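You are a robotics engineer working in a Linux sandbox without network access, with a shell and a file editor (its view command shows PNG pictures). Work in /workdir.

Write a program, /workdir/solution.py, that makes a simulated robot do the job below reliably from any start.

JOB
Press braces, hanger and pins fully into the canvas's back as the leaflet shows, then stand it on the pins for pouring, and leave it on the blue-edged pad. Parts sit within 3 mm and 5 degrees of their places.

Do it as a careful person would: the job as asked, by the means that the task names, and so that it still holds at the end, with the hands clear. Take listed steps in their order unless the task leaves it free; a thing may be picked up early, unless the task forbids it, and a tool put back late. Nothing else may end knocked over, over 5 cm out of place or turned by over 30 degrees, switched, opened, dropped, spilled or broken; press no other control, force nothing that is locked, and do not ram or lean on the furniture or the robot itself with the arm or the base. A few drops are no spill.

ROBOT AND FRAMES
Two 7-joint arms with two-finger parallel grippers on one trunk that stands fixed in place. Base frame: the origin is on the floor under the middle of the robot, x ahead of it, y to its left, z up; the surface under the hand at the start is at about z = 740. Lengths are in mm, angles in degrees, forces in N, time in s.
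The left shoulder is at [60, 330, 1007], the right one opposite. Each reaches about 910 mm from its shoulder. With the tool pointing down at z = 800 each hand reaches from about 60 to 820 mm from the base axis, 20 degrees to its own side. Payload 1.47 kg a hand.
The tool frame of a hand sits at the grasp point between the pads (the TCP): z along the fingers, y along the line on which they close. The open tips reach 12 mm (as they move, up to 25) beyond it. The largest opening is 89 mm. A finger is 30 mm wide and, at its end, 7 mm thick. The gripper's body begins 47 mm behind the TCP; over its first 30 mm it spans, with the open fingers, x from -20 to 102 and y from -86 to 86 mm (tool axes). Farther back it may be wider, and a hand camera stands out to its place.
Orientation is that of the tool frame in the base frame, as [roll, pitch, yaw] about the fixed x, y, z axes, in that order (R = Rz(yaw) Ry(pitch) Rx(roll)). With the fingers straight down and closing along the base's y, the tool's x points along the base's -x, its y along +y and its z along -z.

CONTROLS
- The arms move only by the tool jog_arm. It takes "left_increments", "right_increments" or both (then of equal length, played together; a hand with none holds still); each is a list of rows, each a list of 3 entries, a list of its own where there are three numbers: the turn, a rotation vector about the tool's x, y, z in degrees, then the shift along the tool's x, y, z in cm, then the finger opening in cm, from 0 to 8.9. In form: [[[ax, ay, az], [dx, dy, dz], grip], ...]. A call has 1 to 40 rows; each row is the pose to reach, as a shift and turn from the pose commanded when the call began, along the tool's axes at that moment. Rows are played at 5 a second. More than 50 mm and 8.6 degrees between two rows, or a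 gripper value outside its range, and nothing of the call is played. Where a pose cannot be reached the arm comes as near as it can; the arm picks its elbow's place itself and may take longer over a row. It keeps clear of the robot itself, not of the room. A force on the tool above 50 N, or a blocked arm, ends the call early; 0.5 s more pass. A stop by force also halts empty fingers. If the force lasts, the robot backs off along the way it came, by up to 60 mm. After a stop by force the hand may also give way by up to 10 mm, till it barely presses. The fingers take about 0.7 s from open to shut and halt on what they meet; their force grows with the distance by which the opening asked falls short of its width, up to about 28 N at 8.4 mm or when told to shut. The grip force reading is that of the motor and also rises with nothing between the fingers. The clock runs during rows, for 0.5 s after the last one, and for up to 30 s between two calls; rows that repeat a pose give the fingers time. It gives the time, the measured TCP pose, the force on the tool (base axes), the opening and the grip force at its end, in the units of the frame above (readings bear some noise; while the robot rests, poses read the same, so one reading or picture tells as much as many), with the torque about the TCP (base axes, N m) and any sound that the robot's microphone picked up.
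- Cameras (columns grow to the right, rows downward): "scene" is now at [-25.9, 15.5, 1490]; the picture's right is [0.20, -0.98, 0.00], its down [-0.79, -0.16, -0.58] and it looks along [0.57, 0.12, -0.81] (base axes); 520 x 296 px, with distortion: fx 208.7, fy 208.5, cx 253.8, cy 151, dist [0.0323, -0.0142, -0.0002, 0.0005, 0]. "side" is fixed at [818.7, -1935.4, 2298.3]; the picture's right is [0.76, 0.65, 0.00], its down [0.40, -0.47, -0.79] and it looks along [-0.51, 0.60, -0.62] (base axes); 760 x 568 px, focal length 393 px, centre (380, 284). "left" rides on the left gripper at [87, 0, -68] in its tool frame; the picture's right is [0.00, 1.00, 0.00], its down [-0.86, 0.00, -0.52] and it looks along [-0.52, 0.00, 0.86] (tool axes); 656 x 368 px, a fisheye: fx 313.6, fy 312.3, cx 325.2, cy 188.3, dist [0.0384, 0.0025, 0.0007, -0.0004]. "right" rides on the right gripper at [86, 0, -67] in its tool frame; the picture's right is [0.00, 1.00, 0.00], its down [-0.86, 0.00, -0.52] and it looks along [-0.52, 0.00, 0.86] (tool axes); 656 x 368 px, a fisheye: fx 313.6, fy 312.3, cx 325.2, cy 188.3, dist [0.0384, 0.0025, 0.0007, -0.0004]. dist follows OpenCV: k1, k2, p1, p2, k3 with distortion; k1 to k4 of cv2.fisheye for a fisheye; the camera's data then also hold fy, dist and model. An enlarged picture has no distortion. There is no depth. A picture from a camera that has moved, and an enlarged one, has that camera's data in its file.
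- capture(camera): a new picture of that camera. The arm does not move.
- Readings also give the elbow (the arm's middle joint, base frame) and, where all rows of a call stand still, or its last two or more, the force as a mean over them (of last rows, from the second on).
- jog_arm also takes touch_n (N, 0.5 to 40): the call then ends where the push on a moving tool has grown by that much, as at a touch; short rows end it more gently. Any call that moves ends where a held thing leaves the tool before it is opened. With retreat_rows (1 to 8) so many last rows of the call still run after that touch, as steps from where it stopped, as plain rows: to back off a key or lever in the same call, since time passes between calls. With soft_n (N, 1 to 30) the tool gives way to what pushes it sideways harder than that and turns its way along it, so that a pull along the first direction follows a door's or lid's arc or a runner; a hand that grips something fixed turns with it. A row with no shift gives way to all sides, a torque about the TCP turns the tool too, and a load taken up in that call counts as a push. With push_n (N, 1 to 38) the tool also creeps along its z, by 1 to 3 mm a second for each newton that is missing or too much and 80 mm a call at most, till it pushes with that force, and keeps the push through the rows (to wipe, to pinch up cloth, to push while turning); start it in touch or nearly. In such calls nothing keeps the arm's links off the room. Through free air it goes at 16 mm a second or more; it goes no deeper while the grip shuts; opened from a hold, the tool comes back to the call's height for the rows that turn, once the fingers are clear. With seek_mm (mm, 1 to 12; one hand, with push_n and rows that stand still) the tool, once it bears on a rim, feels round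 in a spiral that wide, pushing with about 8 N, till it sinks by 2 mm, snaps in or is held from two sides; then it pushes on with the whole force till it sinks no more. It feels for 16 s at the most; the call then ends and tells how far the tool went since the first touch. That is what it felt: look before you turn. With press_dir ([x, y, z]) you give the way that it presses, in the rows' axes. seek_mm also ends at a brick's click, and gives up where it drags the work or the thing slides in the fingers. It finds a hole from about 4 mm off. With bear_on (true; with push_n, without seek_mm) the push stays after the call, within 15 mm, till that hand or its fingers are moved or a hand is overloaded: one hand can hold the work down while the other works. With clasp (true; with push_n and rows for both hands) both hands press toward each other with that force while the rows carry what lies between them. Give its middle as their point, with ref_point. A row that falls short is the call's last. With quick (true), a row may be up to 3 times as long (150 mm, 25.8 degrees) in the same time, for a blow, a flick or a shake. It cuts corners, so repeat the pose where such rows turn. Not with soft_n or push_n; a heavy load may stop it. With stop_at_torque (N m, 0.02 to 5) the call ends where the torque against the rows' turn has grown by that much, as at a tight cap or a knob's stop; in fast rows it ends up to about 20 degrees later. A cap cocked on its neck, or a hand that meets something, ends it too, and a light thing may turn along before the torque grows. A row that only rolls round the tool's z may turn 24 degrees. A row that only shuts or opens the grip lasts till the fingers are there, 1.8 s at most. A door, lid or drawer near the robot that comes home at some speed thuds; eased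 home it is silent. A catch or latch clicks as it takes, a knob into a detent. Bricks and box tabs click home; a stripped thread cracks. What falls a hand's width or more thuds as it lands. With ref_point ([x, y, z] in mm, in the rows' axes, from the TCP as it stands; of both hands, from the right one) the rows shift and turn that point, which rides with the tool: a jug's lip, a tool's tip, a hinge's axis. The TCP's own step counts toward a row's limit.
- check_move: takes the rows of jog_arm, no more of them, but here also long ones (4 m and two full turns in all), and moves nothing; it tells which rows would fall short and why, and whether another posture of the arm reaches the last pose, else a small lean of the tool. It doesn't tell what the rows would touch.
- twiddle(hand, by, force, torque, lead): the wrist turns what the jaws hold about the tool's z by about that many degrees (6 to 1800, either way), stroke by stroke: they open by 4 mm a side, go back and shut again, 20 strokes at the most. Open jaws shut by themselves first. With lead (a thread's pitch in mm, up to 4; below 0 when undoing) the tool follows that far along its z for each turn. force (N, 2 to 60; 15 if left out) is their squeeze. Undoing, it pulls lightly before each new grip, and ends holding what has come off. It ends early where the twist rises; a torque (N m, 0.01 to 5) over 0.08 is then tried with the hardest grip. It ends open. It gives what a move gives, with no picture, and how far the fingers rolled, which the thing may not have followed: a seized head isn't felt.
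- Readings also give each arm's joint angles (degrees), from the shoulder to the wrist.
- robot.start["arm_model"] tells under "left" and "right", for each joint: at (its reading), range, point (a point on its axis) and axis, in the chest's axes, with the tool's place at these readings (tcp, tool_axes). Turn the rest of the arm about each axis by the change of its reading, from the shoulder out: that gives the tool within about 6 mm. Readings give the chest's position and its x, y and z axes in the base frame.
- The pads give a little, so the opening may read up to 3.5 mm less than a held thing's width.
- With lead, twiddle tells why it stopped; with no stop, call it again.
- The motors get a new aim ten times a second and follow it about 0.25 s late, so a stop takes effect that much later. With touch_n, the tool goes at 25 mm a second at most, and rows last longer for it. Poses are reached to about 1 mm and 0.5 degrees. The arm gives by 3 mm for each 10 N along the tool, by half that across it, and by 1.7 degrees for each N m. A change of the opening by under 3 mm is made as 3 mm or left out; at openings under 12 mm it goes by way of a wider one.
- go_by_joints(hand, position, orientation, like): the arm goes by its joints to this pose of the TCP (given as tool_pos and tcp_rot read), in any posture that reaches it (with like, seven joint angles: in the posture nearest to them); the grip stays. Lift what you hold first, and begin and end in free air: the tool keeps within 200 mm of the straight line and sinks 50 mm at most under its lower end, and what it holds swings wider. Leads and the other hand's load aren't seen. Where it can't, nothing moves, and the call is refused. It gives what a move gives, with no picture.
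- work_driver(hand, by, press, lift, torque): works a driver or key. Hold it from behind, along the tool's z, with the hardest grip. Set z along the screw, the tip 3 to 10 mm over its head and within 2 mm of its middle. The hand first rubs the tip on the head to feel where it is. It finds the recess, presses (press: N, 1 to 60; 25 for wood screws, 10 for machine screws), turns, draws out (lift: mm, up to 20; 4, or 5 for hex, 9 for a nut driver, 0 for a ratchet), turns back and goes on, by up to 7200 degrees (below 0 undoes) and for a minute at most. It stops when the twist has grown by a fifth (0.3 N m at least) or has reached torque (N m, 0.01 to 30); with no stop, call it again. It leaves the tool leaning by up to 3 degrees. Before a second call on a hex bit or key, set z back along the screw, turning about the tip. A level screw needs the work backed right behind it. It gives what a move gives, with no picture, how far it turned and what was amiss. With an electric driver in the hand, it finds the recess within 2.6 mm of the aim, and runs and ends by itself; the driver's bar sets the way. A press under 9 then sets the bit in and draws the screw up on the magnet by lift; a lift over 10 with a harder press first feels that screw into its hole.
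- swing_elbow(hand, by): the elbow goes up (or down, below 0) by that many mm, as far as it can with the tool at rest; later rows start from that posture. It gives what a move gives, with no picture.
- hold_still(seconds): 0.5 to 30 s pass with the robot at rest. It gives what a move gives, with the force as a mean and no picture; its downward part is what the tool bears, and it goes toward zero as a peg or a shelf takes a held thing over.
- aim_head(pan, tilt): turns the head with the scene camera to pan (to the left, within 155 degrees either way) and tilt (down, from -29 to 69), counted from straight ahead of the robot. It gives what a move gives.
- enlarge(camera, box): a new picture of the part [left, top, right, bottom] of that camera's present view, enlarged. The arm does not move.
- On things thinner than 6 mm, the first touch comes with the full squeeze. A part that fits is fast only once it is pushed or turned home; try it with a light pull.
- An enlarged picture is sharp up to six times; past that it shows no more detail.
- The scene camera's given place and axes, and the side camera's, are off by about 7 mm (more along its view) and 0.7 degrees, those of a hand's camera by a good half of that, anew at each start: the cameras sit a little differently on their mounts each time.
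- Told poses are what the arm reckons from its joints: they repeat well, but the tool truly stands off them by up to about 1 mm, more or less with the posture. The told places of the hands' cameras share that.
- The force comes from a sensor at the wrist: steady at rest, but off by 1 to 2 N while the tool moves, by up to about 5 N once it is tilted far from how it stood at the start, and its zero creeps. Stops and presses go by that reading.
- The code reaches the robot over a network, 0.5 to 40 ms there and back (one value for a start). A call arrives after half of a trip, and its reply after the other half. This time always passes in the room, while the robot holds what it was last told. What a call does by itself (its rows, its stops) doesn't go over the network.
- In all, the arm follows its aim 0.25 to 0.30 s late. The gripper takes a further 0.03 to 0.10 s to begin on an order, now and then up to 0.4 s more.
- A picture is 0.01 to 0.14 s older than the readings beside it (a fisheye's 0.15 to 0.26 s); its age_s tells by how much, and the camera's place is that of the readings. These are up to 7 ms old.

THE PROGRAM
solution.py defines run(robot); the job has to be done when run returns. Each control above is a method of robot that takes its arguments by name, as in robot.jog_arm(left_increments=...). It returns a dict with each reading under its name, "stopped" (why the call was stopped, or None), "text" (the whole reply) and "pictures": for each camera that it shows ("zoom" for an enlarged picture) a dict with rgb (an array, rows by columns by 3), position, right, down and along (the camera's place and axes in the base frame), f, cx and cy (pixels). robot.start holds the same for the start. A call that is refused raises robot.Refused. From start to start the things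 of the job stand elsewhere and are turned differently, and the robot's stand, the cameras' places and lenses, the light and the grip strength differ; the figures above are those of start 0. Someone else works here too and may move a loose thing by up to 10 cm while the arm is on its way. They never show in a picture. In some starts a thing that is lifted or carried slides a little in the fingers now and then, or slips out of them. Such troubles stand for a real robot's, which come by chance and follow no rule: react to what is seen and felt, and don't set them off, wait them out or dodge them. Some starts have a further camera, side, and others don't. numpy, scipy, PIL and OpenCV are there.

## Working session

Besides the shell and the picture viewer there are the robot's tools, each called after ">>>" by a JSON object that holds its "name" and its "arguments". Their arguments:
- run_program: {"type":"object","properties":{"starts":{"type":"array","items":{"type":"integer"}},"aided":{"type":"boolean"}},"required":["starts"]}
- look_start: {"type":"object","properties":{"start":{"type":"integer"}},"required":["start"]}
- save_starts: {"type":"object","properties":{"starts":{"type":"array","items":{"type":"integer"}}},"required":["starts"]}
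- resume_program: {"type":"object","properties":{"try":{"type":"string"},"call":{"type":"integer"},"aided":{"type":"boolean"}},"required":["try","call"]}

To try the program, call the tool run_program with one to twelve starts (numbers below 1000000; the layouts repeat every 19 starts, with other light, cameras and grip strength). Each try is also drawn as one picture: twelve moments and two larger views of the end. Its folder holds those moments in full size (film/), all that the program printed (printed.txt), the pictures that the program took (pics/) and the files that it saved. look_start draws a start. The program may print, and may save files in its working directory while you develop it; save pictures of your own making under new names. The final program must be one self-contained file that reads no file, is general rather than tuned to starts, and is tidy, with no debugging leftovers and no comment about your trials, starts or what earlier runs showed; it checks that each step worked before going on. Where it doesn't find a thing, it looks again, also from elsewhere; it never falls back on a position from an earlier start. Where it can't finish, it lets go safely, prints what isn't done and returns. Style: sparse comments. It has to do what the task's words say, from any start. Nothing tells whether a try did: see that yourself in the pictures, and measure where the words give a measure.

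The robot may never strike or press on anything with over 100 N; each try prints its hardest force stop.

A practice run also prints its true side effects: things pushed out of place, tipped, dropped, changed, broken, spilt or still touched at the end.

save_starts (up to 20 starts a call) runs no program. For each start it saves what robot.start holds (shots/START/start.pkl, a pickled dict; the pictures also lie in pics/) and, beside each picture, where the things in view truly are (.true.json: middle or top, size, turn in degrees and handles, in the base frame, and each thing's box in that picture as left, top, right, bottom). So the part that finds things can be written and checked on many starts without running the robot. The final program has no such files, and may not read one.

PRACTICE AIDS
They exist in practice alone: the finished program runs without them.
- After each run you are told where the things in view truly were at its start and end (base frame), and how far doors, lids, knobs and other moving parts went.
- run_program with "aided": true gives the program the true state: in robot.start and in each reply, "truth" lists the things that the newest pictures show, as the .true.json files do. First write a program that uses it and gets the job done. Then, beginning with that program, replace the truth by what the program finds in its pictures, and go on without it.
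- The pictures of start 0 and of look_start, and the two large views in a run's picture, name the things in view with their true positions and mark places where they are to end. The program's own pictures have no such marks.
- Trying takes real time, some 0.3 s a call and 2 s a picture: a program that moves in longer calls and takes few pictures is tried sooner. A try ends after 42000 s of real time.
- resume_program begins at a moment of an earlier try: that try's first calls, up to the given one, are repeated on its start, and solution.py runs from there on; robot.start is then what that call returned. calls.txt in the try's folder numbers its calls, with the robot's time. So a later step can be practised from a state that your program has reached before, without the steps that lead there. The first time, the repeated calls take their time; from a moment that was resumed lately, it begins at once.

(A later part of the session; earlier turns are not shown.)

View /workdir/dev/a.png

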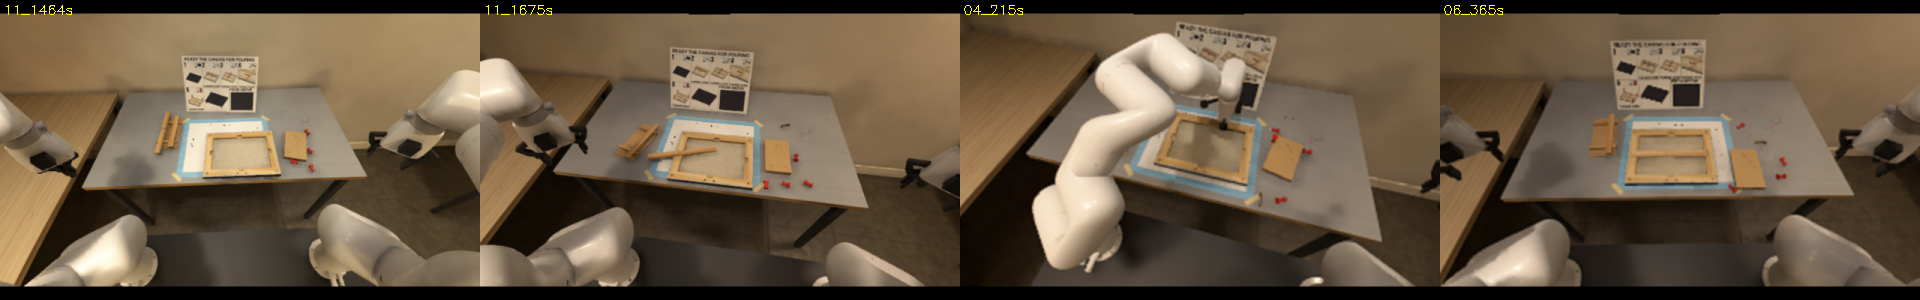

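```bash
cd /workdir; ls; ls src dev; wc -l src/*.py
```

```text
__pycache__
dev
pics
runs
shots
solution.py
src
start0
dev:
a.png
build.py
cal4.npy
core0.py
e1.py
e2.py
ed.py
exp_a.py
exp_acc.py
exp_b2.py
exp_brace.py
exp_cal.py
exp_drop.py
exp_drop_brace.py
exp_flip.py
exp_h.py
exp_ins.py
exp_lift.py
exp_p.py
exp_pin.py
exp_scan.py
exp_survey.py
exp_tmp.py
fake.py
geo.py
geo2.py
kin.py
l.sh
left_a.png
left_b.png
lib0.py
m.py
mont.py
off.py
py
right_a.png
right_b.png
scene_a.png
scene_b.png
sol.py
src_ctx4
survey.py
t1.py
t10.py
t11.py
t12.py
t13.py
t14.py
t15.py
t16.py
t17.py
t2.py
t20.py
t21.py
t22.py
t23.py
t24.py
t25.py
t3.py
t4.py
t5.py
t6.py
t7.py
t8.py
t9.py
trace.py
x.sh

src:
a_base.py
b_picture.py
c_arm.py
d_outline.py
e_sight.py
e_sight_pin.py
f_bench.py
g_canvas.py
g_press.py
h_brace.py
i_hanger.py
j_pins.py
k_flip.py
l_run.py
   118 src/a_base.py
    59 src/b_picture.py
   457 src/c_arm.py
   152 src/d_outline.py
   220 src/e_sight.py
   131 src/e_sight_pin.py
   239 src/f_bench.py
    95 src/g_canvas.py
   165 src/g_press.py
   148 src/h_brace.py
   181 src/i_hanger.py
   289 src/j_pins.py
   207 src/k_flip.py
    51 src/l_run.py
  2512 total
```

```bash
cd /workdir; cat src/g_canvas.py src/f_bench.py
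```

```text
def pinch(place, R, gap, depth):
    """The tool pose whose fingertips, at that gap, reach by depth past a place between them."""
    return Pose(place + R[:, 2] * (depth - tip(gap)), R)


def bar_grip(bar, offset, azimuth, lean=0.0):
    """A grip from above across one of the canvas's four bars, in the canvas's frame."""
    place = (offset, CANVAS[1 - bar % 2] - BAR / 2, 3.5 - THICK + 15 * np.sin(np.radians(abs(lean))))
    return flat(0, 0, 0, 90 * bar) @ pinch(np.array(place), tool_axes(azimuth, lean), BAR, 0)


def take_bar(bench, hand, grip, put_back):
    """Grips the canvas, starting from above the grip."""
    hand.grip(BAR + 18)
    before = bench.canvas
    bench.tried.append(before @ grip)
    if not bench.check_canvas(hand.look(before(grip.p + 15 * grip.R[:, 2]), 130)) or bench.canvas.apart(before)[0] > 5:
        raise Trouble('the canvas is not where it was')
    pose = bench.canvas @ grip
    hand.go(pose.moved(20 * Z))
    if hand.feel(pose) > 3:
        raise Trouble('the fingers met something over the canvas')
    hand.take('canvas', BAR, put_back)


def clear_place(bench, yaw, cost):
    """The cheapest place on the pad for the canvas at that yaw that keeps well clear of other things."""
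    rim = along_edges(rectangle(*CANVAS, -8), 15)[0]
    boxes = bench.boxes(but=WHOLE)
    nearest = np.abs(PIN_HOLES @ turn(Z, yaw)[0]).max() + 5 - PAD[0]

    def badness(pose):
        room = min(box_distance(box, pose(rim)).min() for box in boxes)
        return max(0, 40 - room) + 10 * max(0, 18 - room) + cost(pose)

    return min((bench.pad @ flat(x, y, THICK, yaw) for x in np.arange(nearest, 1, 10) for y in range(-100, 61, 10)), key=badness)


def work_place(bench, yaw):
    def cost(pose):
        far = np.linalg.norm((pose(PIN_HOLES) - bench.right.shoulder)[:, :2], axis=1).max()
        return max(0, far - 800) / 4 + abs(pose.p[0] - 520) / 20 + abs(pose.p[1] - bench.pad.p[1]) / 20

    return clear_place(bench, yaw, cost)


def carry_canvas(bench, goal):
    """Lifts the canvas by a bar and lays it at the goal; tells whether a hand could do that in one go."""
    start, lift, boxes = bench.canvas, 50 * Z, bench.boxes(but=WHOLE)
    swing = min(bench.pad([(x, y, THICK) for x in (-70, -50, -85) for y in range(-40, 41, 10)]),
                key=lambda p: max(0, norm(CANVAS) + 15 - min(box_distance(b, p) for b in boxes)) + norm(p - goal.p) / 20) + lift
    twist = wrap(goal.yaw - start.yaw)
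    paths = []
    for angle in [twist] + [twist - np.sign(twist) * 360] * (abs(twist) > 150):
        turning = [flat(*swing, start.yaw + a) for a in np.linspace(0, angle, 7)] if abs(angle) > 12 else []
        paths.append([start.moved(60 * Z), start, start.moved(lift), *turning, goal.moved(lift), goal])
    grips = [(bar_grip(bar, s * offset, azimuth, lean), bar % 2 + offset / 50 + abs(lean) / 8)
             for bar in range(4) for offset in ((46, 85), (34, 65))[bar % 2] for s in (1, -1)
             for azimuth in (0, 180) for lean in (0, 15, -15)]
    options = [(path, grip, cost + bench.worn(start @ grip)) for path in paths for grip, cost in grips
               if finger_room([start @ grip], BAR + 18, bench.boxes(but=BARE))[0] > 2
               and finger_room([goal @ grip], BAR + 18, boxes)[0] > 2]
    for hand in (bench.left, bench.right):
        found = hand.plan([[pose @ grip for pose in path] for path, grip, _ in options], [o[2] for o in options],
                          BAR + 18, skip=WHOLE)
        if found:
            break
    else:
        return False
    path, grip, _ = options[found.number]
    bench.use(hand).travel(path[0] @ grip, found.posture)
    take_bar(bench, hand, grip, lambda: hand.feel(Pose(np.append(hand.pose.p[:2], (start @ grip).p[2]), hand.pose.R), 8))
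    hand.go(*[pose @ grip for pose in path[2:-1]], (goal @ grip).moved(8 * Z), speed=100, spin=25)
    hand.feel(goal @ grip, 8)
    bench.put_canvas(goal)
    hand.grip(BAR + 18)
    hand.go(hand.pose.moved(60 * Z))
    return True


def lay_out_canvas(bench, yaw=90, leeway=15):
    """Brings the canvas to where both hands reach it; at the usual yaw it lies across in front of the robot."""
    goal, bench.facing = work_place(bench, yaw), yaw
    for _ in range(4):
        bench.see_canvas(bench.left)
        length, angle = bench.canvas.apart(goal)
        dbg('lay out', goal, length, angle)  #DBG
        if length < leeway and angle < leeway / 4 and lies_level(bench.canvas):
            return
        stops = sorted((work_place(bench, yaw + a) for a in (90, -90)), key=lambda stop: bench.canvas.apart(stop)[1])
        if not any(carry_canvas(bench, stop) for stop in [goal] + stops):
            break
    raise Trouble('the canvas could not be laid out')


BARE, WHOLE = ('canvas',), ('canvas', 'fitted')


class Bench:
    """The hands, and what is known of the things on the table."""

    def __init__(self, robot):
        self.robot, self.things = robot, {'mast': Box(Pose((-100, 0, 1150)), np.array([75, 75, 450]))}
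        self.readings = dict(robot.start, snaps=0)
        self.left, self.right = (Hand(robot, side, self.things, self.readings) for side in ('left', 'right'))
        self.left.other, self.right.other = self.right, self.left
        self.pad = self.canvas = None
        self.facing, self.attempt = 90, 0
        self.fitted, self.pins, self.tried = {}, [], []

    @property
    def snaps(self):
        """How many snaps have been heard in the present step."""
        return self.readings['snaps']

    def boxes(self, but=()):
        return chosen(self.things, but)

    def forget(self, kind):
        for name in [name for name in self.things if name.startswith(kind)]:
            del self.things[name]

    def worn(self, grip):
        """The cost of a grip that is like one that was tried before."""
        return sum(2 * (length < 30) + 2 * (length < 8 and angle < 8) for length, angle in map(grip.apart, self.tried))

    def use(self, hand):
        """Takes the other hand out of the way."""
        hand.other.park()
        return hand

    def put_canvas(self, pose):
        self.canvas = pose
        self.things['canvas cloth'] = Box(pose @ Pose(-Z * (THICK - 1)), np.append(CANVAS, 1))
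        for k in range(4):
            a, b = np.roll(CANVAS, k)
            bar = flat(0, 0, 0, 90 * k) @ Pose((0, b - BAR / 2, -THICK / 2))
            self.things['canvas bar %d' % k] = Box(pose @ bar, np.array([a, BAR / 2, THICK / 2]))
        self.forget('fitted')
        for name, box in self.fitted.items():
            self.things['fitted ' + name] = Box(pose @ box.pose, box.half)

    def over_canvas(self, point, margin=0.0):
        return bool((np.abs(self.canvas.inv()(point)[:2]) < CANVAS + margin).all())

    def exposure(self, point):
        """The cost of holding a thing near the table's edge, which runs just in front of the pad."""
        return max(0, -PAD[0] + 65 - self.pad.inv()(point)[0]) / 25

    def hide_fitted(self, picture, kinds, margin):
        for name, box in self.fitted.items():
            if name.startswith(kinds):
                picture.hide((self.canvas @ box.pose)(corners(box.half + margin)))

    def scene_pictures(self):
        """Pictures from the head with the arms out of the way, first as it stands and then turned about."""
        self.left.park()
        self.right.park()
        self.left.wait()
        for pan in (None, 0, 25, -25):
            if pan is not None:
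                self.robot.aim_head(pan=pan, tilt=50)
                self.left.wait()
            yield Picture(self.robot.enlarge(camera='scene', box=[120, 45, 390, 199])['pictures']['zoom'])

    def spot_canvas(self, picture):
        score, pose = search([picture], Grid(flat(600, 50, BACK, 0), (420, 520), 4), FRAME, range(0, 180, 2))[0]
        return fit_outline([picture], pose, FRAME, (8, 4), step=8)[0] if score > 0.5 else None

    def survey(self):
        """Finds the pad, the canvas and the leaflet roughly, with the head's camera."""
        for picture in self.scene_pictures():
            self.pad, canvas = find_pad(picture), self.spot_canvas(picture)
            leaflet = self.pad and find_leaflet(picture, self.pad)
            if canvas and leaflet:
                self.put_leaflet(leaflet)
                return self.put_canvas(canvas)
        raise Trouble('the pad, the canvas and the leaflet were not all found')

    def see_pad(self):
        """Finds the pad and the leaflet finely, with a hand's camera."""
        hand = self.use(self.left)
        for distance in (460, 420, 500):
            hand.visit(self.pad.p, distance, off=0)
            pad = find_pad(hand.look(self.pad(corners(np.append(PAD + 50, 0)))))
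            sheet = self.things['leaflet'].pose
            hand.visit(sheet((40, -50, 0)), distance, slants=(40, 30, 50), off=0)
            leaflet = pad and find_leaflet(hand.look(sheet(corners(np.append(SHEET_HALF + 40, 0)))), pad)
            if leaflet:
                self.pad = pad
                return self.put_leaflet(leaflet)
        raise Trouble('the pad and the leaflet were not found')

    def put_leaflet(self, foot):
        self.things['leaflet'] = Box(foot @ SHEET @ Pose((0, SHEET_HALF[1], -20)), np.append(SHEET_HALF + 5, 25))

    def open_rings(self):
        return [ring for ring in RINGS if all(box_distance(box, ring) > 1 for box in self.fitted.values())]

    def hanger_side(self, picture, pose):
        """How well the picture shows the hanger, or its holes, where they are on a canvas at that pose."""
        if 'hanger' in self.fitted:
            return fit_outline([picture], pose @ HANGER_SEAT, rectangle(*HANGER[:2]), (3, 1.2), (2, 2, *FIXED[2:]), 1.5)[1]
        return len(find_rings(picture, pose, 7, HANGER_HOLES)) / 2

    def see_canvas(self, hand):
        """Finds the canvas, which lies on its face, from above."""
        self.use(hand)
        for attempt in range(4):
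            self.put_canvas(flat(*self.canvas.p[:2], BACK, self.canvas.yaw))
            hand.visit(self.canvas.p, 400 + 30 * (attempt % 2), off=2)
            hand.clear_view()
            picture = hand.look(self.canvas(corners(np.append(CANVAS, 0))), 25 + 40 * attempt)
            _, pose = search([picture], Grid(Pose(self.canvas.p), 360, 3), FRAME, range(0, 180, 2))[0]
            pose, share = fit_outline([picture], pose, FRAME, (6, 3), step=6)
            askew, score = fit_outline([picture], pose, FRAME, (12, 8, 5, 3), (20, 20, 15, 5, 5, 20), 6)
            if score > share + 0.08 and not lies_level(askew):
                pose = askew
            ways = sorted((pose, pose @ flat(0, 0, 0, 180)), key=lambda way: way.apart(self.canvas)[1])
            sides = [self.hanger_side(picture, way) for way in ways]
            dbg('canvas', score, pose, sides)  #DBG
            if score > 0.65 and back_up(picture, pose):
                pose, centred = ways[int(sides[1] > sides[0] + 0.4)], norm(pose.p - self.canvas.p) < 60
                sights = find_rings(picture, pose, 7, self.open_rings())
                self.put_canvas(fit_rings(sights, pose) if len(sights) > 2 and lies_level(pose) else pose)
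                dbg('   ->', self.canvas, true(self.robot, 'pouring canvas'))  #DBG
                if centred and (np.ptp(sides) > 0.4 or hand.load or attempt > 1):
                    return picture
            elif not hand.load:
                self.put_canvas(next(filter(None, map(self.spot_canvas, self.scene_pictures())), self.canvas))
        raise Trouble('the canvas was not found')

    def check_canvas(self, picture):
        """Corrects the canvas's place from a close picture; tells whether it was there."""
        self.hide_fitted(picture, ('pin', 'hanger'), 3)
        edges = FRAME + 3 * POCKETS + [edge for brace in (LONG, SHORT) if brace.name in self.fitted
                                       for edge in brace.seat(rectangle(*brace.half[:2]))]
        starts = [Pose((x, y, 0)) for x in (0, -4, 4) for y in (0, -4, 4)]
        pose, share = refit([picture], self.canvas, edges, starts, (3, 1.5, 1), (4, 4, 0.01, 0.01, 0.01, 1.5), 2.5)
        each_way = [fit_outline([picture], pose, [(a, b) for a, b in edges if abs(a[k] - b[k]) > 1], (1,), FIXED, 1.5)[1]
                    for k in (0, 1)]
        dbg('check canvas', pose, share, np.round(each_way, 2))  #DBG
        found = share > 0.4 and min(each_way) > 0.25
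        if found:
            self.put_canvas(pose)
        return found

    def check_holes(self, picture, holes):
        """Corrects the canvas's place so that these holes lie where a close picture shows them."""
        if not self.check_canvas(picture):
            return False
        found = [(hole, find_ring(picture, self.canvas(hole), 7)) for hole in holes]
        shifts = [picture.on_level(uv, BACK) - self.canvas(hole) for hole, uv in found if uv is not None]
        dbg('holes', shifts)  #DBG
        if shifts:
            self.put_canvas(self.canvas.moved(np.mean(shifts, 0)))
        return bool(shifts)

    def calibrate(self, hand):
        """Learns the camera's seat on the hand from the canvas's rings."""
        hand.correction = Pose()
        sights, canvas = find_rings(self.see_canvas(hand), self.canvas, 7, RINGS), self.canvas
        near = min(canvas(PIN_HOLES), key=lambda p: abs(norm(p - hand.shoulder) - 560))
        for target, distance, azimuth, slant, margin in (
                (canvas.p, 330, 80, 0, 220), (near, 170, 80, 0, 25), (near, 170, 0, 30, 25),
                (near, 170, -80, 0, 25), (canvas.p, 330, -80, 0, 220), (canvas.p, 330, 0, 30, 220)):
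            options = list(product((1, 0.75, 0.5, 0.25), (0, 15, 30, -15, -30)))
            hand.begin([[hand.viewpoint(target, distance, bearing(target - hand.shoulder) + a * azimuth, slant + s, 5)]
                        for a, s in options], [3 - 3 * a + abs(s) / 15 for a, s in options], fingers=True)
            sights += find_rings(hand.look(target, margin), canvas, 13, RINGS)
            hand.correction, canvas, agreeing = fit_camera(sights, canvas)
        dbg('calibration', len(sights), hand.correction, canvas, agreeing)  #DBG
        if agreeing < max(15, 0.8 * len(sights)):
            raise Trouble('the pictures of the %s camera do not agree' % hand.side)
        self.put_canvas(canvas)

    def scan(self, hand, area):
        """Pictures from above that show each place of an area of the table twice."""
        self.use(hand)
        a, b = area.half
        pictures = []
        for x, distance, half in ((-0.46 * a, 320, 0.63 * a), (0.46 * a, 320, 0.63 * a), (0, 430, a)):
            hand.visit(area.pose((x, 0, 0)), distance, off=2)
            hand.clear_view()
            pictures.append(hand.look(area.pose((x, 0, 0) + corners((half, b, 0)))))
            self.hide_fitted(pictures[-1], 'pin', 4)
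        return pictures

    def areas(self, side):
        """Where to look for things that belong to one side of the pad: there first, then everywhere else."""
        for y, b in ((340 * side, 200), (0, 250), (600 * side, 150), (-340 * side, 200)):
            middle = self.pad @ Pose((10, y, 0))
            if abs(middle.p[1]) < 800:
                yield self.left if middle.p[1] > 100 else self.right, Box(middle, (270, b))

    def see_brace(self, brace):
        """Finds a loose brace: the first plain sight of it, or else the best one of all."""
        self.things.pop(brace.name, None)
        taken, fits = [self.things[other.name] for other in (LONG, SHORT) if other.name in self.things], []
        for hand, area in self.areas(1):
            lying = find_brace(self.scan(hand, area), brace, area, taken)
            if lying.share > 0.15 and (lying.share < PLAIN or wrong_roll(brace, lying)):
                along = Box(flat(*lying.top.p[:2], TABLE, lying.top.yaw), (brace.half[0] + 70, 70))
                lying = find_brace(self.scan(hand, along), brace, along, taken)
            fits.append(lying)
            if lying.share > PLAIN:
                break
        top, half, share, _ = lying = max(fits, key=lambda fit: fit.share)
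        if share < 0.28:
            raise Trouble('the %s was not found' % brace.name)
        dbg('   ->', top, half, share, wrong_roll(brace, lying), true(self.robot, brace.name))  #DBG
        self.things[brace.name] = Box(top @ Pose(-Z * half[2]), half)
        self.things.setdefault('rest of ' + brace.name, Box(flat(*top.p[:2], TABLE + 9, top.yaw), (112, 28, 9)))
        return lying

    def see_small_parts(self):
        """Looks over one area after another, notes the loose pins and their block, and yields the pictures."""
        self.put_pins([])
        for k, (hand, area) in enumerate(self.areas(-1)):
            pictures = self.scan(hand, area)
            block = find_block(pictures, area) if k == 0 else None
            if block:
                self.things['block'] = Box(block @ Pose(-Z * BLOCK[2]), BLOCK)
            known = [box.pose.p for name, box in self.things.items() if name.startswith(('loose pin', 'fitted pin'))]
            self.put_pins(self.pins + [p for p in find_pins(pictures, area) if all(norm(pin_middle(p) - k) > 15 for k in known)])
            yield hand, area, pictures

    def put_pins(self, pins):
        self.pins = pins
        self.forget('loose pin')
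        for k, pin in enumerate(pins):
            self.things['loose pin %d' % k] = Box(Pose(pin_middle(pin), pin.R), (9.5, 9.5, PIN_HEIGHT / 2))
```

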